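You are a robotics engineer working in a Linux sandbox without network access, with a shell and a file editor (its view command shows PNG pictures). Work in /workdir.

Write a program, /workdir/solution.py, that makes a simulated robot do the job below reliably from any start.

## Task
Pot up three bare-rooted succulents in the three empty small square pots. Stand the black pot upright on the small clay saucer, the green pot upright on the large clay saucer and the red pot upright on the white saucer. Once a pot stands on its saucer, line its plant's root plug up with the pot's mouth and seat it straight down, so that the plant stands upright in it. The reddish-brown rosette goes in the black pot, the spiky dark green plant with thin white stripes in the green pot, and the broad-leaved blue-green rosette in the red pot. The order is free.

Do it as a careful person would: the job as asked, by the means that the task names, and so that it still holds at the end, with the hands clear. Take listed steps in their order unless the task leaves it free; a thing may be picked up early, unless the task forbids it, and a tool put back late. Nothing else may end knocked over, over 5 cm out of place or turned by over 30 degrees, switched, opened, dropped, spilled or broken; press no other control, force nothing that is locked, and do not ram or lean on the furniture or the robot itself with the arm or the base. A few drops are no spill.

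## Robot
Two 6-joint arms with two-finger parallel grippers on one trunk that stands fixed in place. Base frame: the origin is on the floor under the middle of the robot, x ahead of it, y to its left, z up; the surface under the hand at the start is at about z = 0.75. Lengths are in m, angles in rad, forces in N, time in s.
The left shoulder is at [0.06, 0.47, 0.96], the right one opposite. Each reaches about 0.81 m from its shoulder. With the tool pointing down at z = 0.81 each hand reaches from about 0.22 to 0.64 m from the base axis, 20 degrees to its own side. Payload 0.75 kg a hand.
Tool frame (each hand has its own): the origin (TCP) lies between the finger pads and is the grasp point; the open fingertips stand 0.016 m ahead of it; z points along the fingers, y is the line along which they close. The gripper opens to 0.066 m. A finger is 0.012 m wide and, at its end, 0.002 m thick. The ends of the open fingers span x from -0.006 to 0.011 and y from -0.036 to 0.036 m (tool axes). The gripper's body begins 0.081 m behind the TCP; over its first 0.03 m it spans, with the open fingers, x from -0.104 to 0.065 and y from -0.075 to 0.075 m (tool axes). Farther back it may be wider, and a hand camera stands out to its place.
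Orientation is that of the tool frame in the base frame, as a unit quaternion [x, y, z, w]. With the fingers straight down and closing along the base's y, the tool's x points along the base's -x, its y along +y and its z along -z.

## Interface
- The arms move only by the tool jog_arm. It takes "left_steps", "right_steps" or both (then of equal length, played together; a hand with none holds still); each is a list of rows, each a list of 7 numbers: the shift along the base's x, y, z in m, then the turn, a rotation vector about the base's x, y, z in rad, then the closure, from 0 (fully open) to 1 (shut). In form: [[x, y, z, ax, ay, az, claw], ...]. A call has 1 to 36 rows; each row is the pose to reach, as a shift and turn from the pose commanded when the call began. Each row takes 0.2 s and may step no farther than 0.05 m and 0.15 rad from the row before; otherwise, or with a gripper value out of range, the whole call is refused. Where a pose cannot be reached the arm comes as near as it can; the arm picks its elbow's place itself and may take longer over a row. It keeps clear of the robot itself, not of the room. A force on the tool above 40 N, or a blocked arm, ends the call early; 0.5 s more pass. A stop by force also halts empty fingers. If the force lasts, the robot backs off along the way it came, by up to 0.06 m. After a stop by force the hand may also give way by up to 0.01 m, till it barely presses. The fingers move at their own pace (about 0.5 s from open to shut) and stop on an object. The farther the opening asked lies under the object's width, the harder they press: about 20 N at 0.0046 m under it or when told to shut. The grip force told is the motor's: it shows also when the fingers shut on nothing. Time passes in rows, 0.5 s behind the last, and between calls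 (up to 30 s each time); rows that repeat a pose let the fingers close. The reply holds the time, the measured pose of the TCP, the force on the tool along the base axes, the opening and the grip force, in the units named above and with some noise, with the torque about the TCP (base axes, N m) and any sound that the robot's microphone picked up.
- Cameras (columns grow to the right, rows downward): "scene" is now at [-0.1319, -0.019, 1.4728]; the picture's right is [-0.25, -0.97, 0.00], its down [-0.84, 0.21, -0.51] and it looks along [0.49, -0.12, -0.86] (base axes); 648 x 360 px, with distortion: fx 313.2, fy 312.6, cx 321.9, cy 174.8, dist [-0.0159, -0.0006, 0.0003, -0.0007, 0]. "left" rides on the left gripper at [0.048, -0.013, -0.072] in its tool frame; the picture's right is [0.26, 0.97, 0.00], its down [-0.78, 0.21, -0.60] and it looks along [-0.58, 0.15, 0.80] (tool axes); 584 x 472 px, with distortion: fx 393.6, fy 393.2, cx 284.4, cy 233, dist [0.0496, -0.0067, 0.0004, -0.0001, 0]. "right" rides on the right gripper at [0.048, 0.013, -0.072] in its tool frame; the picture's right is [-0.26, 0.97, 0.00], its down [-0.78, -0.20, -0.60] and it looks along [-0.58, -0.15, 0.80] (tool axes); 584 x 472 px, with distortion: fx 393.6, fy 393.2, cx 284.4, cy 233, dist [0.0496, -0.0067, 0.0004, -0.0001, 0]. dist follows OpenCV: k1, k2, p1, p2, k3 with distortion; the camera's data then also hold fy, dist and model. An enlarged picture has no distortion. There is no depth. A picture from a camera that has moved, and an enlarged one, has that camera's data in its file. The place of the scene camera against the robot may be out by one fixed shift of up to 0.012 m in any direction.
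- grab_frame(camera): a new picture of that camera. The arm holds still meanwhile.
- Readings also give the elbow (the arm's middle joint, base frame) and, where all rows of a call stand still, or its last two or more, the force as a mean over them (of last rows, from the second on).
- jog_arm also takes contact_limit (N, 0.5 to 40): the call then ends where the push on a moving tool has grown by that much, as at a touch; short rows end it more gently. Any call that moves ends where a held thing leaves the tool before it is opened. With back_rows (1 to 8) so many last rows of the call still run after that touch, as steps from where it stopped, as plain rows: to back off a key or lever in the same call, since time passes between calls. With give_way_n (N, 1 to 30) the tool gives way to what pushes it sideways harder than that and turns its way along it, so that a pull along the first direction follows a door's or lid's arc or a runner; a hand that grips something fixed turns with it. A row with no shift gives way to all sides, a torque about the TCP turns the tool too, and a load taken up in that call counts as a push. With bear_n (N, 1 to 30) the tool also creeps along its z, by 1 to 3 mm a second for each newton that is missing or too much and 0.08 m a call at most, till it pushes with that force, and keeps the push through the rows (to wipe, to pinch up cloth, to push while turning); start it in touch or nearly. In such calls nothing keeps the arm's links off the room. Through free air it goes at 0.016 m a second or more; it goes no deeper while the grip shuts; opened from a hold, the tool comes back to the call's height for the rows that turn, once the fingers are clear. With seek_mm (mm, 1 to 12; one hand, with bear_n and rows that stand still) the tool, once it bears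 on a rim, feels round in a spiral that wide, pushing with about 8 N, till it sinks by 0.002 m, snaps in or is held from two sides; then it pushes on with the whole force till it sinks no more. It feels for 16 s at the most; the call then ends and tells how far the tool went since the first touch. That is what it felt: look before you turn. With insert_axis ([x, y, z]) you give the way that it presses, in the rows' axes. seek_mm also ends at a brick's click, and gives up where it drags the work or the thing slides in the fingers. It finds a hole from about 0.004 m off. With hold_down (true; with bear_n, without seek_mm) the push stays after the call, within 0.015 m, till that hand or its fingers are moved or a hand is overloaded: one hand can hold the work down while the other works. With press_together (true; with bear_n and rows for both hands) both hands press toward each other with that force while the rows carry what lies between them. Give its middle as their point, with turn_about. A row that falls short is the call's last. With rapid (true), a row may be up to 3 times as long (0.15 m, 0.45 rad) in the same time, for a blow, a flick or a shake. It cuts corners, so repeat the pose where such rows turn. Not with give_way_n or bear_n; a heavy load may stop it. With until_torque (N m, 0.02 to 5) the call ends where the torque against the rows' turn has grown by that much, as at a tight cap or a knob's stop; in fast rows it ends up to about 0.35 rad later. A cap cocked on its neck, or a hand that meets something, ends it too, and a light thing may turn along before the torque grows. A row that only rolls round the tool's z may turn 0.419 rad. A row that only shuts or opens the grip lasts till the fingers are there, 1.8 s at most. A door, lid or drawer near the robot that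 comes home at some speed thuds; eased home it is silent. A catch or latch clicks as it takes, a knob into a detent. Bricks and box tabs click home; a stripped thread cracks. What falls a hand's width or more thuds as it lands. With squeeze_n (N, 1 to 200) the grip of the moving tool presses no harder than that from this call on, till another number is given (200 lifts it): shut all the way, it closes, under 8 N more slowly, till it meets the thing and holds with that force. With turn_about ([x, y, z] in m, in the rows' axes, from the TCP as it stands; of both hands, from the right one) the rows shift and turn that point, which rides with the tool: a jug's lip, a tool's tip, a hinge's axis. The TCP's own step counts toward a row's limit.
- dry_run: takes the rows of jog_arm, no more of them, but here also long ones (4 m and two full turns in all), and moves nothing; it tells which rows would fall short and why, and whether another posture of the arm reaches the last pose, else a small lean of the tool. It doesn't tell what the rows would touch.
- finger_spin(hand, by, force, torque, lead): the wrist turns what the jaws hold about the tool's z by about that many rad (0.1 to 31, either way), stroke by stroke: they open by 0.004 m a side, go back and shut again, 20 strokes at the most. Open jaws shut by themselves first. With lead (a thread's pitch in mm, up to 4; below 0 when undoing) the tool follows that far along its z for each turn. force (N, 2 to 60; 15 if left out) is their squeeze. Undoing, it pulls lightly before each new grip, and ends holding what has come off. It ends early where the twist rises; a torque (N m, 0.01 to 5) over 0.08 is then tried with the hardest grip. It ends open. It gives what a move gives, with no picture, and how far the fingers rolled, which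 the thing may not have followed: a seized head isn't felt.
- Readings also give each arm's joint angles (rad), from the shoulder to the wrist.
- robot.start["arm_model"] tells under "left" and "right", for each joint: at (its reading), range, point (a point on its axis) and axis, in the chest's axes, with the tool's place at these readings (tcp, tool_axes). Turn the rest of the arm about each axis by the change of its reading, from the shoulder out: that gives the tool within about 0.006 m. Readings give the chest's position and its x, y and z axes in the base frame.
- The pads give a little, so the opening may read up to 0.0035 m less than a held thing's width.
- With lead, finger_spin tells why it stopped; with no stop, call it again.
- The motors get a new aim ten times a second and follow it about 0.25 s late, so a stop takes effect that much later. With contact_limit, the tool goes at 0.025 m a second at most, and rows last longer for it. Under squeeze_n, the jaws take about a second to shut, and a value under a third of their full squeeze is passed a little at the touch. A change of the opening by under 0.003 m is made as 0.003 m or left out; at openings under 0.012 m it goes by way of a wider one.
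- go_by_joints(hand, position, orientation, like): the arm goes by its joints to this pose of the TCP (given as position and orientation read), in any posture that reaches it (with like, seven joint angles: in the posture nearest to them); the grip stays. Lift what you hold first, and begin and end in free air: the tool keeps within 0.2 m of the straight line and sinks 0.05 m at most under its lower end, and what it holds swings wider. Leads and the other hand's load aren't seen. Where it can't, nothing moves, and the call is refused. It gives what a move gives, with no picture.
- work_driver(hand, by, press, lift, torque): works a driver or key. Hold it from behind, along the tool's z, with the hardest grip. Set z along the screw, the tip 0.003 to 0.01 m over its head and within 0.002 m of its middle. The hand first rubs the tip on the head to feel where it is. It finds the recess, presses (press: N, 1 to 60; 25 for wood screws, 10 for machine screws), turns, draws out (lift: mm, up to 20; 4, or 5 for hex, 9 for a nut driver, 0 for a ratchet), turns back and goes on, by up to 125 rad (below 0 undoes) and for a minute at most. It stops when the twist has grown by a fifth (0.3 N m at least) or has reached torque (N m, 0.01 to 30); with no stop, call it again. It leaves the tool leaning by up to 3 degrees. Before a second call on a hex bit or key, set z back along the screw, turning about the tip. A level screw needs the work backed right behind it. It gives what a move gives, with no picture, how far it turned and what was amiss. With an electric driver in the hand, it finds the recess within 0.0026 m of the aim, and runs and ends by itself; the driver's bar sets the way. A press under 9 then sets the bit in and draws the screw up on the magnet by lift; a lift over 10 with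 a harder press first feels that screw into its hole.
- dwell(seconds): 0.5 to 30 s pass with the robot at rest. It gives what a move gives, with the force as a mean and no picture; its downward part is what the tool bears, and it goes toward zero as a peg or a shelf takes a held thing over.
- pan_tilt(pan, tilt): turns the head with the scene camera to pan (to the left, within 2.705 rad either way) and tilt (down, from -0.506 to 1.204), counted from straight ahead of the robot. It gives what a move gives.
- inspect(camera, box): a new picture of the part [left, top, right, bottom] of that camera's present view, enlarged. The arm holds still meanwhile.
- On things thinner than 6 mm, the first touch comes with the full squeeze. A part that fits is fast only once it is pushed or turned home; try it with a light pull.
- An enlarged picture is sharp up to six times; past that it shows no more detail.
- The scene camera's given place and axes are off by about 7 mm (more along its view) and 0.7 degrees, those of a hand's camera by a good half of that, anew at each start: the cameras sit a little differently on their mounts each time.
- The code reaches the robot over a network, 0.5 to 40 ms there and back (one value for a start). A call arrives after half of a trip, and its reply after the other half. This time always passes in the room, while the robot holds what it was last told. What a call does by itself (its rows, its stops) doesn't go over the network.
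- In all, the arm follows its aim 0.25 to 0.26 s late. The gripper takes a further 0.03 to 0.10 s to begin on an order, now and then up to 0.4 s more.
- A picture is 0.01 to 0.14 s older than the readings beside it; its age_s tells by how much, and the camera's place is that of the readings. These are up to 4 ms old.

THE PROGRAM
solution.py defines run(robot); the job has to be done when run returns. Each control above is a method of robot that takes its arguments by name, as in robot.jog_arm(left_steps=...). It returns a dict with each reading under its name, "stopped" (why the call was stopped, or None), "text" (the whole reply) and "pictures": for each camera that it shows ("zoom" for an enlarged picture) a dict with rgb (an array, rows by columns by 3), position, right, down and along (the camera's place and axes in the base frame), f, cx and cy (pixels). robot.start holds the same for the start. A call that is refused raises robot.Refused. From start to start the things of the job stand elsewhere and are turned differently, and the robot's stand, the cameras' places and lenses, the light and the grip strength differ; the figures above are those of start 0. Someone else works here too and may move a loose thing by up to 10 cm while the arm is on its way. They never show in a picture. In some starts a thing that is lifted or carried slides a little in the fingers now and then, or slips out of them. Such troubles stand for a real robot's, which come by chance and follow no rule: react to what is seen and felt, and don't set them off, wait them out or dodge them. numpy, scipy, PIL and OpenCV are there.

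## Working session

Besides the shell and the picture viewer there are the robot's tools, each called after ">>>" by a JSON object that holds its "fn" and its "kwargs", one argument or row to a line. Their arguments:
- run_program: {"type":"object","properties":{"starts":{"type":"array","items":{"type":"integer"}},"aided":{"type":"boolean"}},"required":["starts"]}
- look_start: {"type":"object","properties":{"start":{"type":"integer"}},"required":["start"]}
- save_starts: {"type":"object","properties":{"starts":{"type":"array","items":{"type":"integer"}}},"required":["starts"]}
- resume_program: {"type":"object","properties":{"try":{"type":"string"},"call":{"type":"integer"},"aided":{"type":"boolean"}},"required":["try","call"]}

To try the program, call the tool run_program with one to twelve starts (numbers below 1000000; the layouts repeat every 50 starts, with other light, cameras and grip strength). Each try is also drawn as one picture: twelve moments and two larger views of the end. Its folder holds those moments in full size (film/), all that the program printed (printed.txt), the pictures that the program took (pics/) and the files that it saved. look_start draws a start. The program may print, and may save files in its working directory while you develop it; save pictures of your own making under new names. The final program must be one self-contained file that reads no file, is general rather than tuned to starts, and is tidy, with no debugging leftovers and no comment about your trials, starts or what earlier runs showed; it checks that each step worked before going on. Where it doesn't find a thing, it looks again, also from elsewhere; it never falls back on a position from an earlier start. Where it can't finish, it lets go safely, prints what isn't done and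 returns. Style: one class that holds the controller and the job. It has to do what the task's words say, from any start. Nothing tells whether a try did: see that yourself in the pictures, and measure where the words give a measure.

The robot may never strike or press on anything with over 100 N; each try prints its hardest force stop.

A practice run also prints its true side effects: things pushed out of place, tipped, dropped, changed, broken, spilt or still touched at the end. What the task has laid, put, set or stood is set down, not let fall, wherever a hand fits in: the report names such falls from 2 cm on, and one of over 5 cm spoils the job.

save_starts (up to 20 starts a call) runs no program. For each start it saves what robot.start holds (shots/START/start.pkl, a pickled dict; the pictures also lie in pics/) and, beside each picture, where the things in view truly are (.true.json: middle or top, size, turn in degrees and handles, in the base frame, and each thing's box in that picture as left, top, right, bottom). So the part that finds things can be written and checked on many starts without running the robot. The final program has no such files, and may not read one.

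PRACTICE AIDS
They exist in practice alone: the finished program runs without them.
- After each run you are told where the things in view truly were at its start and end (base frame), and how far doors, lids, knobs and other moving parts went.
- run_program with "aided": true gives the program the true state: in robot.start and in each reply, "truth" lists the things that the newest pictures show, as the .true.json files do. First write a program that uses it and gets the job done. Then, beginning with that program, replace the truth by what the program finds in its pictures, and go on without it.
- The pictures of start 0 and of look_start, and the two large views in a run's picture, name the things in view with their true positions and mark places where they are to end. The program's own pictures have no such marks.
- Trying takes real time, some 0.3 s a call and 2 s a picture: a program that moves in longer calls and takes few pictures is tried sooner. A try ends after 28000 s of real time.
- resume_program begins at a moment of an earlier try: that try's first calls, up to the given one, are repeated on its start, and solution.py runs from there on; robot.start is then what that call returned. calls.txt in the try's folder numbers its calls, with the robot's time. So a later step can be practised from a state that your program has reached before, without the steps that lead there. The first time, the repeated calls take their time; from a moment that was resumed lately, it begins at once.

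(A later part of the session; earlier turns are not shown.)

```bash
cd /workdir && cat src/d_class.py | head -420
```

```text
class Potter:
    """The controller of both arms, what is known of the scene, and the job."""

    def __init__(self, robot):
        self.robot = robot
        self.state, self.covariance = np.zeros(0), np.zeros((0, 0))
        self.errors = {"scene": self.unknowns([0.009] * 3 + [0.012] * 3)}
        self.arms = {hand: self.new_arm(hand) for hand in SIDES}
        saucers, pots, plants = zip(*(self.new_set(*entry) for entry in SETS))
        self.things, self.jobs = saucers + pots + plants, pots + plants
        self.overview, self.handled, self.failed = None, (), []
        self.read(robot.start)

    def unknowns(self, spread):
        """Add unknowns with this uncertainty to the filter; gives their indices."""
        first = len(self.state)
        self.state = np.r_[self.state, np.zeros(len(spread))]
        self.covariance = np.pad(self.covariance, (0, len(spread)))
        indices = np.arange(first, len(self.state))
        self.loosen(indices, spread)
        return indices

    def loosen(self, indices, spread):
        self.covariance[indices, indices] += np.square(spread)

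    def new_arm(self, hand):
        model, chest = self.robot.start["arm_model"][hand], self.robot.start["chest position"]
        axes = np.array(model["axis"])[JOINTS]
        links = SimpleNamespace(
            points=np.array(model["point"])[JOINTS] + chest, zero=np.array(model["at"])[JOINTS],
            axes=axes / np.linalg.norm(axes, axis=1)[:, None],
            tool=frame(np.add(model["tcp"], chest),
                       Rotation.from_matrix(np.transpose(model["tool_axes"])).as_matrix()))
        self.errors[hand] = self.unknowns([0.004] * 3 + [0.006] * 3)
        arm = SimpleNamespace(name=hand, links=links, angles=links.zero, slack=np.zeros(6),
                              claw=0.0, opening=OPEN, load=None, errors=self.unknowns(ASKEW))
        arm.mount = inverse(links.tool) @ prepare(hand, self.robot.start["pictures"][hand]).pose
        arm.fingers = self.new_thing("fingers", [(GREY, finger_parts(OPEN))], held_by=arm)
        return arm

    def new_thing(self, name, layers, **more):
        """A thing has layers of convex parts, front to back, and looks the same after a turn by
        its period.  Its pose is its base, in the frame of the tool that holds it or else of the
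        robot, changed by its unknowns.  It belongs on the floor of its support."""
        points = np.vstack([parts.reshape(-1, 3) for _, parts in layers])
        thing = SimpleNamespace(
            name=name, layers=layers, middle=points.mean(axis=0), top=points[:, 2].max(),
            points=np.vstack([points, (points + np.roll(points, 1, axis=0)) / 2]),
            radius=np.hypot(*points[:, :2].T).max(), period=0, support=None, held_by=None,
            base=np.eye(4), known=False, leafy=False, errors=self.unknowns(np.zeros(6)))
        vars(thing).update(more)
        return thing

    def new_set(self, saucer, pot, plant):
        name, tint, hue, shape, floor = saucer
        saucer = self.new_thing(name, [(tint, shape)], hue=hue, floor=floor)
        name, tint, hue = pot
        pot = self.new_thing(name, [(SHADE, MOUTH), (tint, POT)], hue=hue, floor=POT_FLOOR,
                             period=np.pi / 2, support=saucer, grips=POT_GRIPS)
        name, tint, hue, foliage, holds = plant
        plant = self.new_thing(name, [(tint, foliage), (SOIL, PLUG)], hue=hue, leafy=True,
                               period=2 * np.pi, support=pot, grips=holds)
        saucer.kin = pot.kin = plant.kin = saucer.name
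        return saucer, pot, plant

    # ---------------------------------------------------------------------- what is known

    def tool(self, arm, state=None):
        state = self.state if state is None else state
        return kinematics(arm.links, arm.angles + state[arm.errors])[0]

    def pose(self, thing, state=None):
        state = self.state if state is None else state
        pose = nudge(thing.base, state[thing.errors])
        return self.tool(thing.held_by, state) @ pose if thing.held_by else pose

    def eye(self, view, state=None):
        """The true pose of the camera that took a view."""
        state = self.state if state is None else state
        pose = nudge(view.pose, state[self.errors[view.camera]])
        return self.tool(self.arms[view.camera], state) @ pose if view.camera in SIDES else pose

    def distance(self, view, thing):
        return np.linalg.norm(carry(self.pose(thing), thing.middle) - self.eye(view)[:3, 3])

    def seat(self, thing):
        """Where a thing belongs, turned as its support is."""
        support = self.pose(thing.support)
        return upright(support[:3, 3] + thing.support.floor * UP, heading(support))

    def in_place(self, thing):
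        """Whether a thing stands upright where it belongs, and so does its support."""
        if not (thing.known and thing.support):
            return thing.known
        x, y, z = self.pose(thing)[:3, 3] - self.seat(thing)[:3, 3]
        return (self.in_place(thing.support) and np.hypot(x, y) < 0.3 * thing.support.radius
                and z < 0.007 and lean(self.pose(thing)) < 0.15)

    def hidden_below(self, thing):
        """The height in a thing's frame below which its outline is of no use: the part of a
        plug that is in its pot, or the roots of the fingers."""
        if thing.name == "fingers":
            return -0.02
        if thing.leafy and thing.support.known:
            x, y, z = self.pose(thing)[:3, 3] - self.pose(thing.support)[:3, 3]
            if np.hypot(x, y) < 0.02 and lean(self.pose(thing)) < LYING:
                return POT_HEIGHT - z
        return -1.0

    def assume(self, thing, pose, spread, held_by=None):
        """Forget what was known of a thing's pose and start again from this one."""
        thing.base = inverse(self.tool(held_by)) @ pose if held_by else pose
        thing.held_by, thing.known = held_by, True
        self.state[thing.errors] = 0
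        self.covariance[thing.errors] = self.covariance[:, thing.errors] = 0
        self.loosen(thing.errors, spread)

    def linearise(self, view, thing, state):
        """A thing's pose in the camera's frame, the unknowns on which that depends, and the
        twist that each of them gives it."""
        arms = {arm.name: arm.errors for arm in (self.arms.get(view.camera), thing.held_by) if arm}
        indices = np.concatenate([self.errors[view.camera], thing.errors, *arms.values()])
        states = np.vstack([state, state + 1e-5 * np.eye(len(state))[indices]])
        pose, *others = [inverse(self.eye(view, s)) @ self.pose(thing, s) for s in states]
        return pose, indices, np.array([between(pose, other) for other in others]).T / 1e-5

    # ---------------------------------------------------------------------------- seeing

    def picture(self, camera, box=None):
        if box is None:
            reply = self.robot.grab_frame(camera=camera)
        else:
            reply = self.robot.inspect(camera=camera, box=[int(edge) for edge in box])
        view = prepare(camera, reply["pictures"][camera if box is None else "zoom"])
        if camera in SIDES:
            view.pose = self.arms[camera].mount
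            self.loosen(self.arms[camera].errors, JITTER)
        return view

    def close_up(self, thing):
        """An enlarged view of the scene camera round the place where a thing should be."""
        view = self.overview
        middle = carry(inverse(self.eye(view)) @ self.pose(thing), thing.middle * 0.8)
        size = np.array(view.colour.shape[1::-1])
        half = size / size[1] * (thing.radius + 0.045) * view.matrix[0, 0] / middle[2]
        centre = np.clip(project(view, middle), half, size - half)
        return self.picture("scene", np.r_[centre - half, centre + half])

    def surroundings(self, view, thing):
        """The view as it bears on one thing: without what the hands and nearer things cover,
        and with a backdrop that holds the tint of the saucers that lie behind it."""
        to_camera = inverse(self.eye(view))
        mask = np.zeros(view.colour.shape[:2], np.uint8)
        backdrop = np.zeros_like(view.colour)
        for arm in self.arms.values():
            if thing is not arm.fingers:
                paint(mask, view, carry(to_camera @ self.tool(arm), finger_parts(arm.opening)))
            if arm.name != view.camera:
                paint(mask, view, carry(to_camera @ self.tool(arm), PALM))
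        for other in self.things:
            if other is thing or not other.known:
                continue
            nearer = self.distance(view, other) < self.distance(view, thing)
            hides = other.held_by or other.support and nearer
            for tint, parts in other.layers:
                if parts[..., 2].max() > self.hidden_below(other):
                    parts = carry(to_camera @ self.pose(other), parts)
                    if hides:
                        paint(mask, view, parts)
                    else:
                        paint(backdrop, view, parts, tint * (other.support is None))
        mask = cv2.dilate(mask, np.ones((9, 9) if view.camera in SIDES else (3, 3), np.uint8))
        colour = np.where(mask[..., None] > 0, np.float32(np.nan), view.colour)
        return SimpleNamespace(matrix=view.matrix, colour=colour, backdrop=backdrop,
                               texture=view.texture, hidden_below=self.hidden_below(thing))

    def match(self, view, thing, doubt=0):
        """Fit a thing's outline to a view, with some doubt added to the filter's covariance.
        Gives the filter after that, the number of outline points in sight and the share of them
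        that lie on an edge."""
        covariance = self.covariance + doubt
        result = SimpleNamespace(state=self.state, covariance=covariance, seen=0, fit=0.0)
        middle = carry(inverse(self.eye(view)) @ self.pose(thing), thing.middle)
        size = np.array(view.colour.shape[1::-1])
        margin = thing.radius * view.matrix[0, 0] / max(middle[2], 0.03)
        if middle[2] < 0.03 or np.any(np.abs(project(view, middle) - size / 2) > size / 2 + margin):
            return result
        pose, indices, twists = self.linearise(view, thing, self.state)
        scene, prior = self.surroundings(view, thing), covariance[np.ix_(indices, indices)]
        start, _ = search(scene, thing, pose, twists @ prior @ twists.T)
        state = self.state
        for reach in (5, 3.5, 2.5, 2):
            pose, indices, twists = self.linearise(view, thing, state)
            start = pose if reach < 5 else start
            points, inward, tints = outline(scene, thing, start)
            pixels = project(view, carry(start, points))
            offsets, strength = find_edges(scene.colour, pixels, inward, tints, reach)
            result.seen, good = int(np.isfinite(strength).sum()), strength > 0.15
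            if good.sum() < 12:
                return result
            edges, inward = (pixels + offsets[:, None] * inward)[good], inward[good]
            points, normals = points[good], inward / np.sum(inward ** 2, axis=1)[:, None]

            def misses(at):
                return np.sum((project(view, carry(at, points)) - edges) * normals, axis=1)

            miss = misses(pose)
            slopes = np.array([misses(nudge(pose, twist)) - miss for twist in 1e-5 * np.eye(6)])
            slopes = slopes.T / 1e-5 @ twists
            miss -= slopes @ (state - self.state)[indices]
            trust = np.minimum(strength[good] / 0.6, 1) / (0.8 + 0.8 / np.sum(inward ** 2, axis=1))
            left = offsets[good]
            for _ in range(4):
                weights = trust / (1 + (2 * left / reach) ** 2) ** 2
                information = slopes.T @ (slopes * weights[:, None])
                gain = covariance[:, indices] @ np.linalg.inv(
                    np.eye(len(indices)) + information @ prior)
                change = -gain @ slopes.T @ (weights * miss)
                left = miss + slopes @ change[indices]
            state = self.state + change
        covariance = covariance - gain @ information @ covariance[indices]
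        result.state, result.covariance = state, (covariance + covariance.T) / 2
        result.fit = np.sum(np.minimum(strength[good] / 0.4, 1) * (np.abs(left) < 1)) / result.seen
        return result

    def track(self, view, thing, doubt=None):
        """Update the filter from a thing's outline, if it is seen about where it should be.  A
        doubt is taken up only where it explains the view clearly better."""
        result = self.match(view, thing)
        if doubt is not None:
            other = self.match(view, thing, doubt)
            if other.fit * other.seen > 1.05 * result.fit * result.seen + 3:
                result = other
        if result.fit < MIN_FIT or result.seen < MIN_SEEN:
            return False
        self.state, self.covariance = result.state, result.covariance
        return True

    def doubt(self, arm, thing):
        """The covariance of a mishap: a held thing has slid and swung between the fingertips; or
        else the thing has shifted, and the arm is not as it was thought to be."""
        root = np.zeros((len(self.state), 12))
        if thing.held_by:
            lever, across = thing.base[:3, 3] - [0, 0, FINGERTIP], np.array([0, 1, 0])
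            root[thing.errors, :6] = np.diag(2 * SLIDE)
            root[thing.errors, 6] = 0.12 * np.r_[np.cross(across, lever), across]
            root[thing.errors[:3], 7] = 0.005 * thing.base[:3, 2]
        else:
            root[thing.errors, :6], root[arm.errors, 6:] = np.diag(3 * SHIFT), np.diag(0.3 * ASKEW)
        return root @ root.T

    def follow(self, view, thing):
        """Move a held thing as its landmarks have moved; gives how many of them were found."""
        pose, count = flow(view, *thing.marks)
        to_tool = inverse(self.tool(thing.held_by))
        pose = to_tool @ self.eye(view) @ pose
        jump = between(to_tool @ self.pose(thing), pose)
        shift, angle = np.linalg.norm(jump[:3]), np.linalg.norm(jump[3:])
        if count < MIN_MARKS or shift > 0.03 or angle > 0.6:
            return 0
        self.state[thing.errors] = between(thing.base, pose)
        self.loosen(thing.errors, 0.2 * np.repeat([shift, angle], 3))
        return count

    def look(self, view, but=None):
        """Track all that is near in a view of a hand's camera; gives the names of those seen."""
        self.track(view, self.arms[view.camera].fingers)
        near = sorted((self.distance(view, item), k) for k, item in enumerate(self.things)
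                      if item.known and item is not but)
        return [self.things[k].name for distance, k in near
                if distance < 0.3 and self.track(view, self.things[k])]

    def watch(self, arm, thing, *others):
        """Look with a hand's camera and insist on seeing one thing.  That and some others may have
        shifted a little.  Gives the names of all else that was seen."""
        view = self.picture(arm.name)
        followed = thing.held_by and thing.leafy and self.follow(view, thing) >= SURE_MARKS
        for item in others if followed else (thing, *others):
            self.loosen(item.errors, SLIDE if item.held_by else SHIFT)
        seen = self.look(view, but=thing)
        if not (followed or self.track(view, thing, self.doubt(arm, thing))):
            raise Setback(f"the {thing.name} is not where it should be")
        pose = inverse(self.eye(view)) @ self.pose(thing)
        thing.marks = view.texture, *landmarks(self.surroundings(view, thing), thing, pose)
        return seen

    # --------------------------------------------------------------------------- finding

    def hues(self, view, height):
        """A map of the work area at some height: how the hue there differs from the table's."""
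        pixels = project(view, carry(inverse(self.eye(view)), AREA + height * UP))
        hues = sample(view.colour, pixels) @ HUES
        return hues - np.nanmedian(hues, axis=(0, 1))

    def spots(self, view, thing, height):
        """Free places where a view shows a patch of a thing's hue, clearest first."""
        misses = self.hues(view, height) - thing.hue
        misses /= [0.05 + 0.2 * abs(thing.hue[0]), 0.06, 0.5]
        patch = np.nan_to_num(np.exp(-0.5 * np.sum(misses ** 2, axis=-1)))
        inner, outer = (ndimage.gaussian_filter(patch, share * thing.radius / CELL)
                        for share in (0.45, 1.2))
        score = inner - 0.7 * outer
        peaks = (score == ndimage.maximum_filter(score, 9)) & (score > 0.03)
        taken = [self.pose(other)[:3, 3] for other in self.things
                 if other.known and other.kin != thing.kin]
        return [spot for spot in AREA[peaks][np.argsort(-score[peaks])]
                if all(np.hypot(*(spot - place)[:2]) > 0.035 for place in taken)][:7]

    def ground(self, thing, spot):
        """The point on which a thing rests at a spot: on the floor of a support, or the table."""
        while thing.support:
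            thing = thing.support
            foot = self.pose(thing)[:3, 3]
            if thing.known and np.hypot(*(spot - foot)[:2]) < 0.6 * thing.radius:
                return np.r_[spot[:2], foot[2] + thing.floor]
        return spot

    def guesses(self, view, thing):
        """Where a thing may be, likeliest first: where it was, then upright and then lying
        wherever a view shows its hue.  Gives a view of the place, a pose and its uncertainty."""
        def detail():
            return self.close_up(thing) if view.camera == "scene" else view

        if thing.known:
            pose, near = self.pose(thing), detail()
            yield near, pose, STEADY
            if thing.support:
                yield near, pose, TOTTERING
        wide = 0.006 + thing.radius / 5
        for tilt in (0, FALLEN) if thing.support else (0,):
            height = carry(stances(thing, np.zeros(3), tilt)[0], thing.middle)[2]
            for spot in self.spots(view, thing, height):
                poses = stances(thing, self.ground(thing, spot), tilt)
                spread = np.r_[wide, wide, 0.0003, 0.002, 0.002, 0.2 * bool(thing.period)]
                spread[2:] += tilt * np.array([0.002, 0.1, 0.1, 0])
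                self.assume(thing, poses[0], spread)
                near = detail()
                for pose in self.likeliest(near, thing, poses, spread):
                    yield near, pose, spread

    def likeliest(self, view, thing, poses, spread):
        """The few poses at which a thing's outline roughly fits a view best."""
        scene, to_camera = self.surroundings(view, thing), inverse(self.eye(view))
        root = np.kron(np.eye(2), to_camera[:3, :3]) * spread
        scores = [search(scene, thing, to_camera @ pose, root @ root.T, [1])[1] for pose in poses]
        return [poses[k] for k in np.argsort(scores)[::-1][:2 + len(poses) // 40]]

    def find(self, view, thing):
        """Settle on the first guess at a thing's pose that is sure, or else on the best."""
        best, least = None, MIN_FIT
        for near, pose, spread in self.guesses(view, thing):
            self.assume(thing, pose, spread)
            result = self.match(near, thing)
            within = self.pose(thing, result.state)[0, 3] < AREA[..., 0].max()
            if within and result.seen >= MIN_SEEN and result.fit > least:
                best, least = (near, pose, spread), result.fit + 0.05
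                if result.fit > (SURE_LEAFY_FIT if thing.leafy else SURE_FIT):
                    break
        if best:
            self.assume(thing, *best[1:])
        thing.known = bool(best) and self.track(best[0], thing)

    def look_round(self):
        """Look with the hands' cameras for what the scene camera does not show."""
        for arm in self.arms.values():
            for y in np.multiply(SIDES[arm.name], LOOKOUTS):
                if not all(thing.known for thing in self.things):
                    self.travel(arm, frame([0.3, y, 0.98], pointing(0, -0.25)))
                    view = self.picture(arm.name)
                    self.look(view)
                    for thing in self.things:
                        if not thing.known:
                            self.find(view, thing)
            self.park(arm)

    def survey(self):
        """Take the arms out of the way and bring all things up to date.  Those just handled, and
        those that the overview does not show where they were, get a closer look."""
        for arm in self.arms.values():
            self.park(arm)
        if self.overview is None:
            self.read(self.robot.pan_tilt(pan=0.0, tilt=0.93))
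        self.overview = self.picture("scene")
        for thing in self.things:
            if (thing.name in self.handled or not thing.known
                    or self.match(self.overview, thing).fit < MIN_FIT):
                self.find(self.overview, thing)
        self.handled = ()
        self.look_round()

    # ---------------------------------------------------------------------------- moving

    def read(self, reply):
        """Take over the readings of a reply."""
        for hand, arm in self.arms.items():
            axes = Rotation.from_quat(reply[hand + "_orientation"]).as_matrix()
            angles = joint_angles(arm.links, frame(reply[hand + "_position"], axes),
                                  np.array(reply[hand + "_joint angles"])[JOINTS])
            moved, arm.angles = angles - arm.angles, angles
            play, _ = self.friction(arm, angles)
            arm.slack = np.clip(arm.slack - moved, -play, play)
            self.loosen(arm.errors, DRIFT * np.sqrt(np.abs(moved).max()))
            arm.opening = reply[hand + "_gripper_width"]
            arm.fingers.layers = [(GREY, finger_parts(arm.opening))]

    @staticmethod
    def friction(arm, angles):
        """How far each joint trails its command, and how far it sags below it.  At the shoulder
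        both grow with the arm's reach."""
        reach = np.linalg.norm(kinematics(arm.links, angles)[0][:2, 3] - arm.links.points[0, :2])
        return (np.array([0.002, 0.007 + 0.029 * reach, 0.006, 0.0015, 0.003, 0.002]),
                np.array([0, 0.05 * reach, 0, 0, 0, 0]))

    def jog(self, arm, rows, **options):
        steps = [[*map(float, row), arm.claw] for row in rows]
        reply = self.robot.jog_arm(**{arm.name + "_steps": steps}, **options)
        self.read(reply)
        if reply["stopped"]:
            arm.slack = np.zeros(6)
```

```bash
cd /workdir && sed -n 420,660p src/d_class.py
```

```text
            arm.slack = np.zeros(6)
            raise Setback(f"the {arm.name} arm was stopped: {reply['stopped']}")

    def move(self, arm, goal, step=0.028):
        """Go in a straight line to a pose, with the slack of each joint taken up on the way."""
        offsets = self.state[arm.errors]
        path = [arm.angles + offsets] * 2
        for pose in line(arm.links, self.tool(arm), goal, step):
            path.append(joint_angles(arm.links, pose, path[-1]))
        path = np.array(path + path[-1:]) - offsets
        aims, slacks = [arm.angles + arm.slack], [arm.slack]
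        for k, angles in enumerate(path):
            ahead = path[min(k + 3, len(path) - 1)] - path[max(k - 1, 0)]
            change = np.sign(ahead) * self.friction(arm, angles)[0] - slacks[-1]
            slacks.append(slacks[-1] + np.clip(change, -0.025, 0.025) * (np.abs(ahead) > 0.0008))
            aims.append(angles + slacks[-1])
        poses = [kinematics(arm.links, aim - self.friction(arm, aim)[1])[0] for aim in aims]
        for first in range(0, len(poses) - 1, 30):
            last = min(first + 30, len(poses) - 1)
            arm.slack = arm.slack + aims[last] - aims[first]
            self.jog(arm, [between(poses[first], pose) for pose in poses[first + 1:last + 1]])
            arm.slack += 0.7 * (slacks[last] - arm.slack)

    def settle(self, arm, goal, tolerance=1.5 * MM):
        """Go slowly to a pose and correct what is left."""
        for _ in range(4):
            self.move(arm, goal, 0.012)
            if np.linalg.norm(between(self.tool(arm), goal)[:3]) < tolerance:
                break

    def room(self, poses, load=None, but=()):
        """The least distance from the table and the things of a gripper at these poses, with a
        load (points in the tool's frame) if any."""
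        parts = [*finger_parts(OPEN), *PALM] + ([] if load is None else [load])
        height = min(carry(pose, np.vstack(parts))[:, 2].min() for pose in poses) - TABLE
        points = [carry(inverse(pose) @ self.pose(thing), thing.points) for thing in self.things
                  if thing.known and not thing.held_by and thing.name not in but for pose in poses]
        return min(height, gap(parts, np.vstack(points))) if points else height

    def travel(self, arm, goal):
        """Go up, across and down to a pose, no higher than it takes to clear the things."""
        start = self.tool(arm)
        load = arm.load and carry(inverse(start) @ self.pose(arm.load), arm.load.points)
        for height in np.arange(min(start[2, 3], goal[2, 3]), TABLE + 0.3, 0.01):
            ends = [shifted(pose, UP * max(height - pose[2, 3], 0)) for pose in (start, goal)]
            if self.room(line(arm.links, *ends, 0.03), load) > 0.02:
                break
        for last, pose in zip((start, *ends), (*ends, goal)):
            if not np.allclose(last, pose):
                self.move(arm, pose)

    def park(self, arm):
        side = SIDES[arm.name]
        goal = frame([0.33, 0.44 * side, 1.03], pointing(-0.1 * side))
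        if np.abs(between(self.tool(arm), goal)).max() > 0.1:
            self.travel(arm, goal)

    def grip(self, arm, claw):
        arm.claw = claw
        self.jog(arm, np.zeros((8 if claw else 4, 6)), squeeze_n=SQUEEZE)

    # --------------------------------------------------------------------------- the job

    def clearings(self, thing):
        """The bare places on the table, each with the cost of taking a thing by way of it."""
        def reach(arm, place):
            axes = pointing(bearing(arm.links, frame(place)), 0.45)
            return min(strain(arm.links, frame(place + 0.05 * UP, axes)), 2)

        bare = np.all(np.abs(self.hues(self.overview, 0)) < [0.09, 0.07, 0.5], axis=-1)
        width = ndimage.distance_transform_edt(np.pad(bare, 1))[1:-1, 1:-1] * CELL
        seat = self.seat(thing)[:3, 3]
        arm = min(self.arms.values(), key=lambda arm: reach(arm, seat))
        return [(frame(place), DETOUR + reach(arm, place) + 3 * np.linalg.norm(place - seat))
                for place in AREA[::6, ::6][width[::6, ::6] > 0.04]]

    def effort(self, arm, pose, approach, but):
        """How awkward and how cramped it is for an arm to come to a pose."""
        cost = strain(arm.links, pose)
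        if cost == np.inf:
            return cost
        room = self.room([backed(pose, back) for back in (0, 0.03, 0.06)], but=but)
        return cost + strain(arm.links, approach) + 3 * np.exp(-room / 0.006 if room > 0 else np.inf)

    def improve(self, plan, thing, sites, seating):
        """A plan, or a cheaper one that stands a thing on one of some sites: on its seat, or else
        on the table.  A plan has an arm, a grip, and the turn that the thing gets at the site."""
        origin = self.pose(thing)
        holds = RIGHTING_GRIPS if lean(origin) > LYING else thing.grips
        for (number, (grip, cost)), arm in product(enumerate(holds), self.arms.values()):
            key, pick = (thing.name, arm.name, number), origin @ grip
            cost += 0.3 * self.failed.count(key)
            if cost < plan.cost:
                cost += self.effort(arm, pick, backed(pick, 0.11, under=0.03), [thing.name])
            for site, total in sorted(sites, key=lambda entry: entry[1]):
                if total + cost >= plan.cost:
                    break
                spin = bearing(arm.links, site) - heading(site @ grip)
                if seating and thing.leafy:
                    spin -= wrap(spin, thing.support.period)
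                place = spun(site, spin) @ grip
                total += cost + self.effort(arm, place, shifted(place, 0.07 * UP),
                                            [thing.name] + [thing.support.name] * seating)
                if total < plan.cost:
                    plan = SimpleNamespace(cost=total, arm=arm, thing=thing, grip=grip, key=key,
                                           origin=origin, site=site, spin=spin, seating=seating)
        return plan

    def choose(self):
        """The best next move, if there is one.  A thing that has fallen over, or that is hard to
        take straight to its seat, is first stood on a bare place."""
        plan = SimpleNamespace(cost=np.inf)
        ready = [thing for thing in self.jobs
                 if thing.known and self.in_place(thing.support) and not self.in_place(thing)]
        for thing in ready:
            if lean(self.pose(thing)) < LYING:
                plan = self.improve(plan, thing, [(self.seat(thing), 0)], seating=True)
        for thing in ready:
            if plan.cost > DETOUR:
                plan = self.improve(plan, thing, self.clearings(thing), seating=False)
        return plan if plan.cost < np.inf else None

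    def pick(self, plan):
        arm, thing = plan.arm, plan.thing
        clear = thing.top - plan.grip[2, 3] + FINGERTIP + 0.012
        self.travel(arm, backed(self.pose(thing) @ plan.grip, clear + 0.04, under=0.03))
        for back in (clear, clear - 0.008, 0):
            self.watch(arm, thing)
            self.settle(arm, backed(self.pose(thing) @ plan.grip, back))
        self.watch(arm, thing)
        self.grip(arm, 1.0)
        if not 0.036 < arm.opening < 0.054:
            raise Setback(f"the fingers did not close on the {thing.name}")
        self.assume(thing, self.pose(thing), SLIDE if thing.leafy else STEADY, arm)
        arm.load = thing
        self.move(arm, shifted(self.tool(arm), 0.015 * UP), 0.012)
        self.watch(arm, thing)

    def over(self, arm, site, height):
        """The tool's pose that holds its load upright this high over a site."""
        return shifted(site, height * UP) @ inverse(self.pose(arm.load)) @ self.tool(arm)

    def release(self, arm, site):
        """Open the hand, with the load taken to stand at a site, and draw it back."""
        thing, pose = arm.load, self.pose(arm.load)
        self.grip(arm, 0.0)
        arm.load = None
        self.assume(thing, upright([*pose[:2, 3], site[2, 3]], heading(pose)), STEADY)
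        self.move(arm, backed(self.tool(arm), thing.top - 0.02), 0.012)

    def place(self, plan):
        arm, thing, support = plan.arm, plan.thing, plan.thing.support

        def goal(height):
            return self.over(arm, spun(self.seat(thing), plan.spin), height)

        rim = support.top - support.floor
        beside = (inverse(goal(0)) @ self.tool(arm))[1, 3]
        self.travel(arm, backed(goal(rim + 0.025), 0, aside=np.copysign(0.06, beside)))
        seen = self.watch(arm, thing, support)
        self.travel(arm, goal(rim + 0.015))
        seen += self.watch(arm, thing, support)
        view = self.close_up(support)
        seen += [item.name for item in (support.support, support, thing)
                 if item and self.track(view, item)]
        if support.name not in seen:
            raise Setback(f"the {support.name} is not where it was")
        self.settle(arm, goal(rim + 0.006))
        self.watch(arm, thing, support)
        if thing.leafy:
            self.settle(arm, goal(rim - 0.008))
            self.watch(arm, thing, support)
            tips = carry(goal(0), finger_parts(arm.opening))[..., 2].min()
            end = max(self.seat(thing)[2, 3] + rim + 3 * MM - tips, 0)
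        else:
            end = -MM
        self.move(arm, goal(end + 0.006), 0.008)
        self.move(arm, goal(end), 0.008)
        self.release(arm, self.seat(thing))

    def put_down(self, arm, site):
        """Set a hand's load down on the table."""
        self.travel(arm, self.over(arm, site, 0.02))
        with suppress(Setback):
            self.track(self.close_up(arm.load), arm.load)
            self.watch(arm, arm.load)
        with suppress(Setback):
            self.move(arm, self.over(arm, site, 0.006), 0.008)
            self.move(arm, self.over(arm, site, -MM), 0.008)
        self.release(arm, site)

    def back_out(self, plan):
        """After a setback: put back what the hand still holds, or else open it and draw it back."""
        arm = plan.arm
        if arm.load and arm.opening > 0.036:
            self.put_down(arm, plan.origin)
        elif arm.load:
            self.release(arm, plan.origin)
        else:
            self.grip(arm, 0.0)
            self.move(arm, backed(self.tool(arm), 0.07))
        self.loosen(arm.errors, 0.2 * ASKEW)

    def work(self):
        """Make one move after another, each from a fresh look at how things stand."""
        plan = None
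        for moves_left in reversed(range(MOVES)):
            try:
                if plan:
                    self.failed.append(plan.key)
                    self.back_out(plan)
                    plan = None
                self.survey()
                plan = self.choose() if moves_left > 2 else None
                if plan is None:
                    break
                self.handled = (plan.thing.name, plan.thing.support.name)
                self.pick(plan)
                if plan.seating:
                    self.place(plan)
                else:
                    self.put_down(plan.arm, spun(plan.site, plan.spin))
                plan = None
            except (Setback, self.robot.Refused) as setback:
                print(f"Setback: {setback}")
        for thing in self.jobs:
            if not self.in_place(thing):
                print(f"Not done: the {thing.name} does not stand in the {thing.support.name}")


def run(robot):
    Potter(robot).work()
```

```bash
cd /workdir && cat src/b_shapes.py src/c_vision.py dev/hooks.py dev/x4.py dev/mk.py; head -c 1500 src/b1_leaves.py; tail -5 src/b1_leaves.py
```

```text
# ------------------------------------------------------------------------------ shapes

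def circle(radius, height):
    angle = np.linspace(0, 2 * np.pi, 48, endpoint=False)
    return np.c_[radius * np.cos(angle), radius * np.sin(angle), np.full(48, height)]


def square(half, corner, height):
    """A level square with rounded corners."""
    angle = np.linspace(0, np.pi / 2, 4)
    arc = np.c_[np.c_[np.cos(angle), np.sin(angle)] * corner + half - corner, np.full(4, height)]
    return np.vstack([arc @ turn(k * np.pi / 2 * UP).T for k in range(4)])


def solid(*rings):
    """One convex part through the given rings of points."""
    return np.vstack(rings)[None] * MM


def finger_parts(opening):
    """The two wedge-shaped fingers, in the tool frame."""
    wedge = np.array([[5, 0, 16], [5, 1.3, 16], [19, 0, -55], [20, 29.8, -55]]) * MM
    wedge = np.vstack([wedge, wedge * [-1, 1, 1]]) + [0, opening / 2, 0]
    return np.array([wedge, wedge * [1, -1, 1]])


def block(xs, ys, zs):
    return np.array(list(product(xs, ys, zs))) * MM


def gap(parts, points):
    """About the least distance of some points from convex parts; negative inside of one."""
    planes = [ConvexHull(part).equations for part in parts]
    return min((points @ plane[:, :3].T + plane[:, 3]).max(axis=1).min() for plane in planes)


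def grips(pitches, *sides):
    """Poses of the tool in a thing's frame at several leans, each with its cost.  A side has its
    number of quarter turns, the place of the fingertips (ahead, to the left, up) and its cost."""
    return [(spun(np.eye(4), side * np.pi / 2)
             @ backed(frame(np.multiply(tips, MM), pointing(0, pitch)), FINGERTIP),
             cost + pitch ** 2) for pitch in pitches for side, tips, cost in sides]


def stances(thing, spot, tilt):
    """The poses in which a thing may rest at this tilt, with its middle over a spot."""
    yaws = np.arange(0, 2 * np.pi if tilt else thing.period or 0.1, np.pi / 8)
    rolls = np.arange(0, thing.period if tilt else 0.1, np.pi / 4 if thing.leafy else np.pi / 2)
    turns = [turn(yaw * UP) @ turn([0, tilt, 0]) @ turn(roll * UP)
             for yaw, roll in product(yaws, rolls)]
    return [frame(spot - [*axes[:2] @ thing.middle, (thing.points @ axes[2]).min()], axes)
            for axes in turns]


OPEN = 66 * MM
FINGERTIP = 16 * MM
PALM = np.array([block((-32, 32), (-75, 75), (-115, -81)),
                 block((-20, 20), (-63, 63), (-81, -55)),
                 block((32, 65), (-27, 27), (-95, -68)),
                 block((-104, -32), (-25, 25), (-130, -81)),
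                 block((-35, 35), (-35, 35), (-230, -115))])
POT_HEIGHT = 57.5 * MM
POT_FLOOR = 3 * MM
PLUG_HEIGHT = 45.5 * MM
POT = solid(square(20.6, 6.6, 0), square(25.5, 7.1, 57.5))
MOUTH = solid(square(24.3, 6, 57.5))
PLUG = solid(square(19, 8, 0), square(21.9, 8, 45.5))
SMALL_SAUCER = solid(circle(43.3, 0), circle(50.2, 18.4), circle(48.9, 20))
LARGE_SAUCER = solid(circle(65.2, 0), circle(75.1, 25.8), circle(74.3, 28))
WHITE_SAUCER = solid(circle(55, 0), circle(90, 18.3))

# Weights on log red, green and blue; their sum rises by about 1 from the table to the thing.
BLACK = np.array([-6.5, -3.5, 7.5])
GREEN = np.array([-4.0, 6.3, -1.8])
RED = np.array([3.0, -2.8, 0.5])
CLAY = np.array([4.0, -3.7, 1.3])
WHITE = np.array([0.3, 0.8, 0.7])
RUST = np.array([6.0, -1.0, -4.5])
LEAF = np.array([-4.5, 5.2, 0.5])
SOIL = np.array([-9.0, 4.5, 2.0])
GREY = np.array([-1.6, -4.5, 4.8])
SHADE = np.array([-1.3, -0.4, -0.2])


# ---------------------------------------------------------------------------- pictures

def prepare(camera, picture):
    """A picture as an undistorted view: its log colours, with NaN for what is not seen, and its
    fine texture free of shading."""
    matrix = np.array([[picture["f"], 0, picture["cx"]],
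                       [0, picture.get("fy", picture["f"]), picture["cy"]], [0, 0, 1]])
    colour = np.log(cv2.GaussianBlur(picture["rgb"].astype(np.float32), (0, 0), 0.8) + 12)
    distortion = np.asarray(picture.get("dist", np.zeros(5)), float)
    source, _ = cv2.initUndistortRectifyMap(matrix, distortion, None, matrix,
                                            colour.shape[1::-1], cv2.CV_32FC2)
    axes = np.column_stack([picture["right"], picture["down"], picture["along"]])
    colour = sample(colour, source)
    grey = np.nan_to_num(colour.mean(axis=2), nan=4)
    texture = np.uint8(np.clip(128 + 250 * (grey - cv2.GaussianBlur(grey, (0, 0), 6)), 0, 255))
    return SimpleNamespace(camera=camera, matrix=matrix, colour=colour, texture=texture,
                           pose=frame(picture["position"], Rotation.from_matrix(axes).as_matrix()))


def sample(image, pixels):
    """The image's values at any array of pixel positions."""
    flat = pixels.reshape(-1, 2).astype(np.float32)
    rows = np.resize(flat, (len(flat) // 1024 + 1, 1024, 2))
    values = cv2.remap(image, rows, None, cv2.INTER_LINEAR, borderValue=(np.nan,) * 3)
    return values.reshape(-1, *image.shape[2:])[:len(flat)].reshape(
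        *pixels.shape[:-1], *image.shape[2:])


def project(view, points):
    """The pixels of points given in the camera's frame."""
    return points @ view.matrix[:2].T / np.maximum(points[..., 2:], 0.01)


def paint(image, view, parts, value=1):
    """Fill the convex parts, given in the camera's frame, in an image."""
    for pixels in project(view, parts[parts[..., 2].max(axis=1) > 0.02]):
        cv2.fillConvexPoly(image, cv2.convexHull(np.int32(pixels * 16)), value, shift=4)


def outline(view, thing, pose, spacing=2.5 * MM):
    """Points of a thing, in its own frame, that lie on its outline when it stands at this pose
    in the camera's frame; with the inward step of 1 mm in pixels, and the tint of each."""
    mask = np.zeros(view.colour.shape[:2], np.float32)
    found = []
    for tint, parts in thing.layers:
        placed = carry(pose, parts)
        paint(mask, view, placed)
        pixels = project(view, placed).astype(np.float32)
        hulls = [cv2.convexHull(part, returnPoints=False).ravel() + k * len(part)
                 for k, part in enumerate(pixels)]
        first, second = np.concatenate(hulls), np.concatenate([np.roll(h, -1) for h in hulls])
        corners, pixels = parts.reshape(-1, 3), pixels.reshape(-1, 2)
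        sides = corners[second] - corners[first]
        ends = np.r_[0, np.cumsum(np.linalg.norm(sides, axis=1))]
        way = np.interp(np.arange(spacing / 2, ends[-1], spacing), ends, np.arange(len(ends)))
        side = way.astype(int)
        points = corners[first[side]] + sides[side] * (way - side)[:, None]
        along = (pixels[second] - pixels[first])[side]
        seen = carry(pose, points)
        scale = view.matrix[0, 0] * MM / np.maximum(seen[:, 2:], 0.02)
        inward = along[:, ::-1] * [-1, 1] / (np.linalg.norm(along, axis=1)[:, None] + 1e-9)
        beside = project(view, seen) - inward * np.maximum(1.2 * scale, 2)
        keep = ~(sample(mask, beside) > 0.5) & (points[:, 2] > view.hidden_below)
        behind = np.nan_to_num(sample(view.backdrop, beside)) * bool(thing.support or thing.held_by)
        tints = np.where(behind.any(axis=1)[:, None] & (tint is not SHADE), -behind, tint)
        found.append((points[keep], (inward * scale)[keep], tints[keep]))
    return [np.concatenate(column) for column in zip(*found)]


def contrast(colour, pixels, inward, tints, gap):
    """How much more of the tint there is inside than outside, gap mm to either side."""
    step = inward * np.maximum(gap, 1 / np.linalg.norm(inward, axis=-1, keepdims=True))
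    return ((sample(colour, pixels + step) - sample(colour, pixels - step)) * tints).sum(axis=-1)


def find_edges(colour, pixels, inward, tints, reach):
    """For each outline point, the mm inward to the clearest edge within reach, and its contrast."""
    offsets = np.linspace(-reach, reach, 25)
    lines = pixels + offsets[:, None, None] * inward
    profile = np.mean([contrast(colour, lines + k * inward[:, ::-1] * [-1, 1], inward, tints, 0.6)
                       for k in (-0.7, 0, 0.7)], axis=0)
    hidden = np.isnan(profile[8:17]).any(axis=0)
    profile = np.nan_to_num(profile)
    best = np.argmax(profile * np.exp(-0.5 * (offsets[:, None] / reach) ** 2), axis=0).clip(1, 23)
    before, peak, after = (profile[best + k, np.arange(len(best))] for k in (-1, 0, 1))
    fine = np.clip((after - before) / np.maximum(2 * (2 * peak - before - after), 1e-6), -1, 1)
    return offsets[best] + fine * reach / 12, np.where(hidden, np.nan, peak)


def search(view, thing, pose, spread, widths=(1.2, 0.5, 0.2)):
    """Try ever closer scatters of poses round a thing's pose, as far as that is uncertain.  Gives
    the one at which its outline fits best, and how well.  All is in the camera's frame."""
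    variances, axes = np.linalg.eigh(spread)
    root, best, score, found = axes * np.sqrt(np.abs(variances)), np.zeros(6), -np.inf, pose
    for width in widths:
        points, inward, tints = outline(view, thing, found, 4 * MM)
        if not len(points):
            break
        draws = best + width * SCATTER
        twists, lever = ((draws - best) @ root.T)[:, None], points @ found[:3, :3].T
        moves = twists[..., :3] + np.cross(twists[..., 3:], lever)
        pixels = project(view, found[:3, 3] + lever + moves)
        gap = max(1.0, 0.3 * np.std(moves[..., :2]) / MM)
        values = contrast(view.colour, pixels, inward, tints, gap).clip(-0.5, 1)
        scores = np.nansum(values, axis=1) / (np.isfinite(values).sum(axis=1) + 15)
        scores -= 0.008 * np.sum(draws ** 2, axis=1)
        score, best = scores.max(), draws[scores.argmax()]
        found = nudge(pose, root @ best)
    return found, score


def landmarks(view, thing, pose):
    """The corners in the texture of a thing at this pose in the camera's frame: their pixels,
    and the points of the thing that they show."""
    parts = [part for _, layer in thing.layers for part in carry(pose, layer)]
    mask = np.zeros(view.colour.shape[:2], np.uint8)
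    for part in parts:
        paint(mask, view, part[None])
    mask = cv2.erode(mask * np.isfinite(view.colour[..., 0]), np.ones((9, 9), np.uint8))
    corners = cv2.goodFeaturesToTrack(view.texture, 250, 0.01, 7, mask=mask, blockSize=5)
    pixels = np.zeros((0, 2), np.float32) if corners is None else corners[:, 0]
    rays = np.c_[pixels, np.ones(len(pixels))] @ np.linalg.inv(view.matrix).T
    depth = np.full(len(rays), np.inf)
    for part in parts:
        planes = ConvexHull(part).equations
        slopes = rays @ planes[:, :3].T
        enters = np.where(slopes < 0, -planes[:, 3] / slopes, 0).max(axis=1)
        leaves = np.where(slopes > 0, -planes[:, 3] / slopes, np.inf).min(axis=1)
        depth = np.where(enters < leaves, np.minimum(depth, enters), depth)
    hit = np.isfinite(depth)
    return pixels[hit], carry(inverse(pose), rays[hit] * depth[hit, None])


def consensus(view, points, pixels, tolerance):
    """The pose that brings most of a thing's points to their pixels, and how many."""
    if len(points) >= MIN_MARKS:
        pixels = pixels.astype(float)
        solved, axis, shift, agree = cv2.solvePnPRansac(
            points, pixels, view.matrix, None, iterationsCount=3000, reprojectionError=tolerance,
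            confidence=0.9999, flags=cv2.SOLVEPNP_AP3P)
        if solved:
            axis, shift = cv2.solvePnPRefineLM(points[agree], pixels[agree], view.matrix, None,
                                               axis, shift)
            return frame(shift.ravel(), turn(axis.ravel())), len(agree)
    return np.eye(4), 0


def flow(view, before, pixels, points, half=8, reach=80):
    """A thing's pose in the camera's frame by its landmarks in an earlier texture, and how many
    of them agree on it."""
    old, new = (np.pad(image, half + reach, constant_values=128)
                for image in (before, view.texture))
    size, found = 2 * half + 1, []
    for x, y in pixels.astype(int):
        scores = cv2.matchTemplate(new[y:, x:][:size + 2 * reach, :size + 2 * reach],
                                   old[y + reach:, x + reach:][:size, :size], cv2.TM_CCOEFF_NORMED)
        found.append(np.add(cv2.minMaxLoc(scores)[3], (x - reach, y - reach)))
    pose, count = consensus(view, points, np.array(found), 4)
    for _ in range(2 * bool(count)):
        guess = np.float32(project(view, carry(pose, points)))
        found = cv2.calcOpticalFlowPyrLK(before, view.texture, pixels, guess, winSize=(13, 13),
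                                         maxLevel=0, flags=cv2.OPTFLOW_USE_INITIAL_FLOW)[0]
        pose, count = consensus(view, points, found, 2)
    return pose, count


import pickle
TRUE = {'small clay saucer': 'plant saucer', 'large clay saucer': 'clay saucer', 'white saucer': 'white saucer', 'black pot': 'red houseleek nursery pot',
        'green pot': 'zebra haworthia nursery pot', 'red pot': 'blue echeveria nursery pot', 'reddish rosette': 'red houseleek', 'spiky plant': 'zebra haworthia', 'blue-green rosette': 'blue echeveria'}
OFF = {'red houseleek': (-.0015, .0015), 'zebra haworthia': (-.002, .0006), 'blue echeveria': (-.0024, .0043)}
def true_pose(t):
    R = turn(np.radians(t['yaw'])*UP)
    return frame(np.r_[t['centre'][:2], t['foot_top_z'][0]] + R @ [*OFF.get(t['name'], (0, 0)), 0], R)
class Tap:
    """records every call and reply"""
    def __init__(s, robot):
        s.robot, s.start, s.Refused, s.calls, s.truth = robot, robot.start, robot.Refused, [], {}
        s.note(robot.start)
    def note(s, r):
        for t in r.get('truth', []):
            if 'centre' in t and t['name'] in TRUE.values(): s.truth[t['name']] = dict(t, call=len(s.calls))
    def __getattr__(s, name):
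        def call(**kw):
            r = getattr(s.robot, name)(**kw); s.note(r); q = dict(r)
            if q.get('pictures'): q['pictures'] = {k: dict(p, rgb=cv2.imencode('.png', p['rgb'])[1]) for k, p in q['pictures'].items()}
            s.calls.append((name, kw, q))
            if r.get('stopped'): print('   STOP', len(s.calls), r['stopped'][:90])
            return r
        return call
    def save(s): pickle.dump((dict(s.start), s.calls), open('tap.pkl', 'wb'))
np.set_printoptions(precision=1, suppress=True, linewidth=200)
def mmdeg(t): return np.r_[t[:3]*1e3, np.degrees(t[3:])]


class Spy(Potter):
    """logs the estimate against the truth, and draws what was matched"""
    def __init__(s, robot):
        s.log = open('log.txt', 'w'); s.shots = {}; s.notes = []; Potter.__init__(s, robot)
    def say(s, *a): print(len(s.robot.calls), *a, file=s.log, flush=True)
    def err(s, t, state=None):
        tr = s.robot.truth.get(TRUE.get(t.name))
        if not tr: return ''
        T = true_pose(tr); P = s.pose(t, state); e = P[:3, 3] - T[:3, 3]
        return '[%.1f %.1f %.1f|%.0f|t%.0f/%d]' % (*(e*1e3), np.degrees(wrap(heading(P)-heading(T), t.period)) if t.period else 0, np.degrees(lean(P)), tr['tilt'])
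    def picture(s, camera, box=None):
        v = Potter.picture(s, camera, box); v.call = len(s.robot.calls)
        v.im = np.uint8(255*((np.exp(np.nan_to_num(v.colour[..., ::-1], nan=3))-12).clip(0, 255)/255)**.7).copy(); v.n = 0; return v
    def match(s, v, t, *d):
        r = Potter.match(s, v, t, *d)
        if r.seen:
            s.say('   ', v.camera, v.call, t.name + '?'*len(d), r.seen, '%.2f' % r.fit, s.err(t, r.state))
            T = inverse(s.eye(v, r.state)) @ s.pose(t, r.state); sc = s.surroundings(v, t); pts = outline(sc, t, T)[0]; c = (0, 255, 255) if r.fit >= MIN_FIT else (255, 0, 255)
            for u in project(v, carry(T, pts)): cv2.circle(v.im, tuple(np.int32(u.clip(-999, 9999)*16)), 12, c, -1, cv2.LINE_AA, 4)
            v.n += 1; cv2.putText(v.im, '%d %s %d %.2f' % (v.call, t.name, r.seen, r.fit), (4, 14*v.n), 0, .45, c); cv2.imwrite('v%03d.jpg' % v.call, v.im)
        return r
    def move(s, arm, goal, step=0.028):
        d = between(s.tool(arm), goal)
        try: Potter.move(s, arm, goal, step)
        finally: s.say('  move', arm.name, mmdeg(d)[:3], 'err', mmdeg(between(goal, s.tool(arm))), 'w %.1f' % (arm.opening*1e3))
    def grip(s, arm, claw):
        Potter.grip(s, arm, claw); s.say('GRIP', claw, '%.1f' % (arm.opening*1e3))
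    def tell(s, tag, p):
        s.say(tag, p.thing.name, p.arm.name, 'cost %.2f' % p.cost, 'side %.0f pitch %.2f' % (heading(p.grip)/np.pi*2 % 4, np.pi-lean(p.grip)), 'rel yaw %.0f' % np.degrees(wrap(heading(s.pose(p.thing) @ p.grip)-bearing(p.arm.links, s.pose(p.thing)))), s.robot.truth.get(TRUE[p.thing.name]))
    def back_out(s, p): s.tell('BACKOUT', p); Potter.back_out(s, p)
    def release(s, arm, site):
        t = arm.load; s.say('RELEASE', s.robot.truth.get(TRUE[t.name]), 'estdrop %.1f tips %.1f' % ((s.pose(t)[2, 3]-site[2, 3])*1e3, (carry(s.tool(arm), finger_parts(arm.opening))[..., 2].min()-site[2, 3])*1e3-54.5)); Potter.release(s, arm, site)
    def pick(s, p): s.tell('PICK', p); Potter.pick(s, p)
    def place(s, p): s.tell('PLACE', p); Potter.place(s, p); s.tell('PLACED', p)
    def survey(s, *a):
        s.say('SURVEY'); Potter.survey(s, *a); s.say('FOUND', *[t.name + (s.err(t) if t.known else ' MISSING') for t in s.things])
def run(robot):
    robot = Tap(robot); p = Spy(robot)
    try: p.work()
    finally: robot.save()
import sys,glob
src=''.join(open(f).read() for f in sorted(glob.glob('/workdir/src/*.py'),key=lambda f:f.replace('b2','bz').replace('b1','by')))
open('/workdir/dev/core.py','w').write(src+open('/workdir/dev/hooks.py').read())
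if len(sys.argv)>1: open('/workdir/solution.py','w').write(src if sys.argv[1]=='final' else src+open('/workdir/dev/hooks.py').read()+open(sys.argv[1]).read())
import symtable,builtins,ast
text=open('/workdir/solution.py').read(); top=symtable.symtable(text,'s','exec'); have={s.get_name() for s in top.get_symbols() if s.is_assigned() or s.is_imported() or s.is_namespace()}|set(dir(builtins))
def walk(t):
    for s in t.get_symbols():
        if s.is_global() and s.is_referenced() and s.get_name() not in have: print('UNDEFINED',s.get_name(),t.get_name())
    for c in t.get_children(): walk(c)
walk(top)
tree=ast.parse(src); cls=[n for n in tree.body if isinstance(n,ast.ClassDef) and n.name=='Potter'][0]
attrs={n.name for n in cls.body if isinstance(n,ast.FunctionDef)}|{n.attr for n in ast.walk(cls) if isinstance(n,ast.Attribute) and isinstance(n.ctx,ast.Store)}
for n in ast.walk(cls):
    if isinstance(n,ast.Attribute) and isinstance(n.value,ast.Name) and n.value.id=='self' and n.attr not in attrs: print('NO ATTRIBUTE',n.attr,n.lineno)
def leaves(profile, table):
    """A convex part for each leaf.  A leaf has a base, a tip, half its width and thickness, its
    roll in degrees and its sag; the profile gives its girth at three places along it."""
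    parts, angle = [], np.arange(6)[:, None] * np.pi / 3
    for leaf in np.array(table.split(), float).reshape(-1, 10):
        base, tip, (width, thickness, roll, sag) = leaf[:3], leaf[3:6], leaf[6:]
        along = (tip - base) / np.linalg.norm(tip - base)
        across = turn(along * np.radians(roll)) @ np.cross(UP, along) / np.hypot(*along[:2])
        face = np.cross(along, across)
        ring = np.cos(angle) * across * width + np.sin(angle) * face * thickness
        parts.append(np.vstack([base, tip] + [
            base + (tip - base) * at - face * sag * 4 * at * (1 - at) + ring * girth
            for at, girth in profile]))
    return np.array(parts) * MM


HOUSELEEK = leaves([(0.25, 0.75), (0.55, 1), (0.8, 0.8)], """
     -2.8  -0.5  62.0  29.0 -10.9  64.2   5.9   3.4   -4   3.4
      1.0  -5.1  59.8   9.3 -27.6  67.7   6.0   3.7   -6   0.5
     -0.5  -1.9  60.8  13.7  24.9  68.0   5.9   3.7    2   2.9
      3.0   0.4  59.9  26.1   4.4  68.9   5.2   3.3    8   1.4
      0.5  -0.6  61.7  -7.1 -30.6  69.0   6.2   3.5   -7   3.0
     -0.7  -2.3  61.6 -11.6  26.8  70.2   6.3   3.1    7   3.4
     -0.4  -0.9  61.0 -24.9 -10.9  71.0   6.3   3.5    0   1.9
      3.9  -4.3  61.6  20.8 -17.1  72.9   5.9   3.7    1   0.9
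     -0.3   6.0  60.5  -1.2  23.8  73.1       8.5   2.8  64.2  -1.4  22.9  90.3  11.4   5.1    2   0.8
     30.7  -5.2  63.1  24.9 -21.9  90.7   6.8   4.4  -67   4.6
      7.6  -0.1  79.9  27.7 -15.1  93.3  13.5   4.7   16   2.1
""")
```

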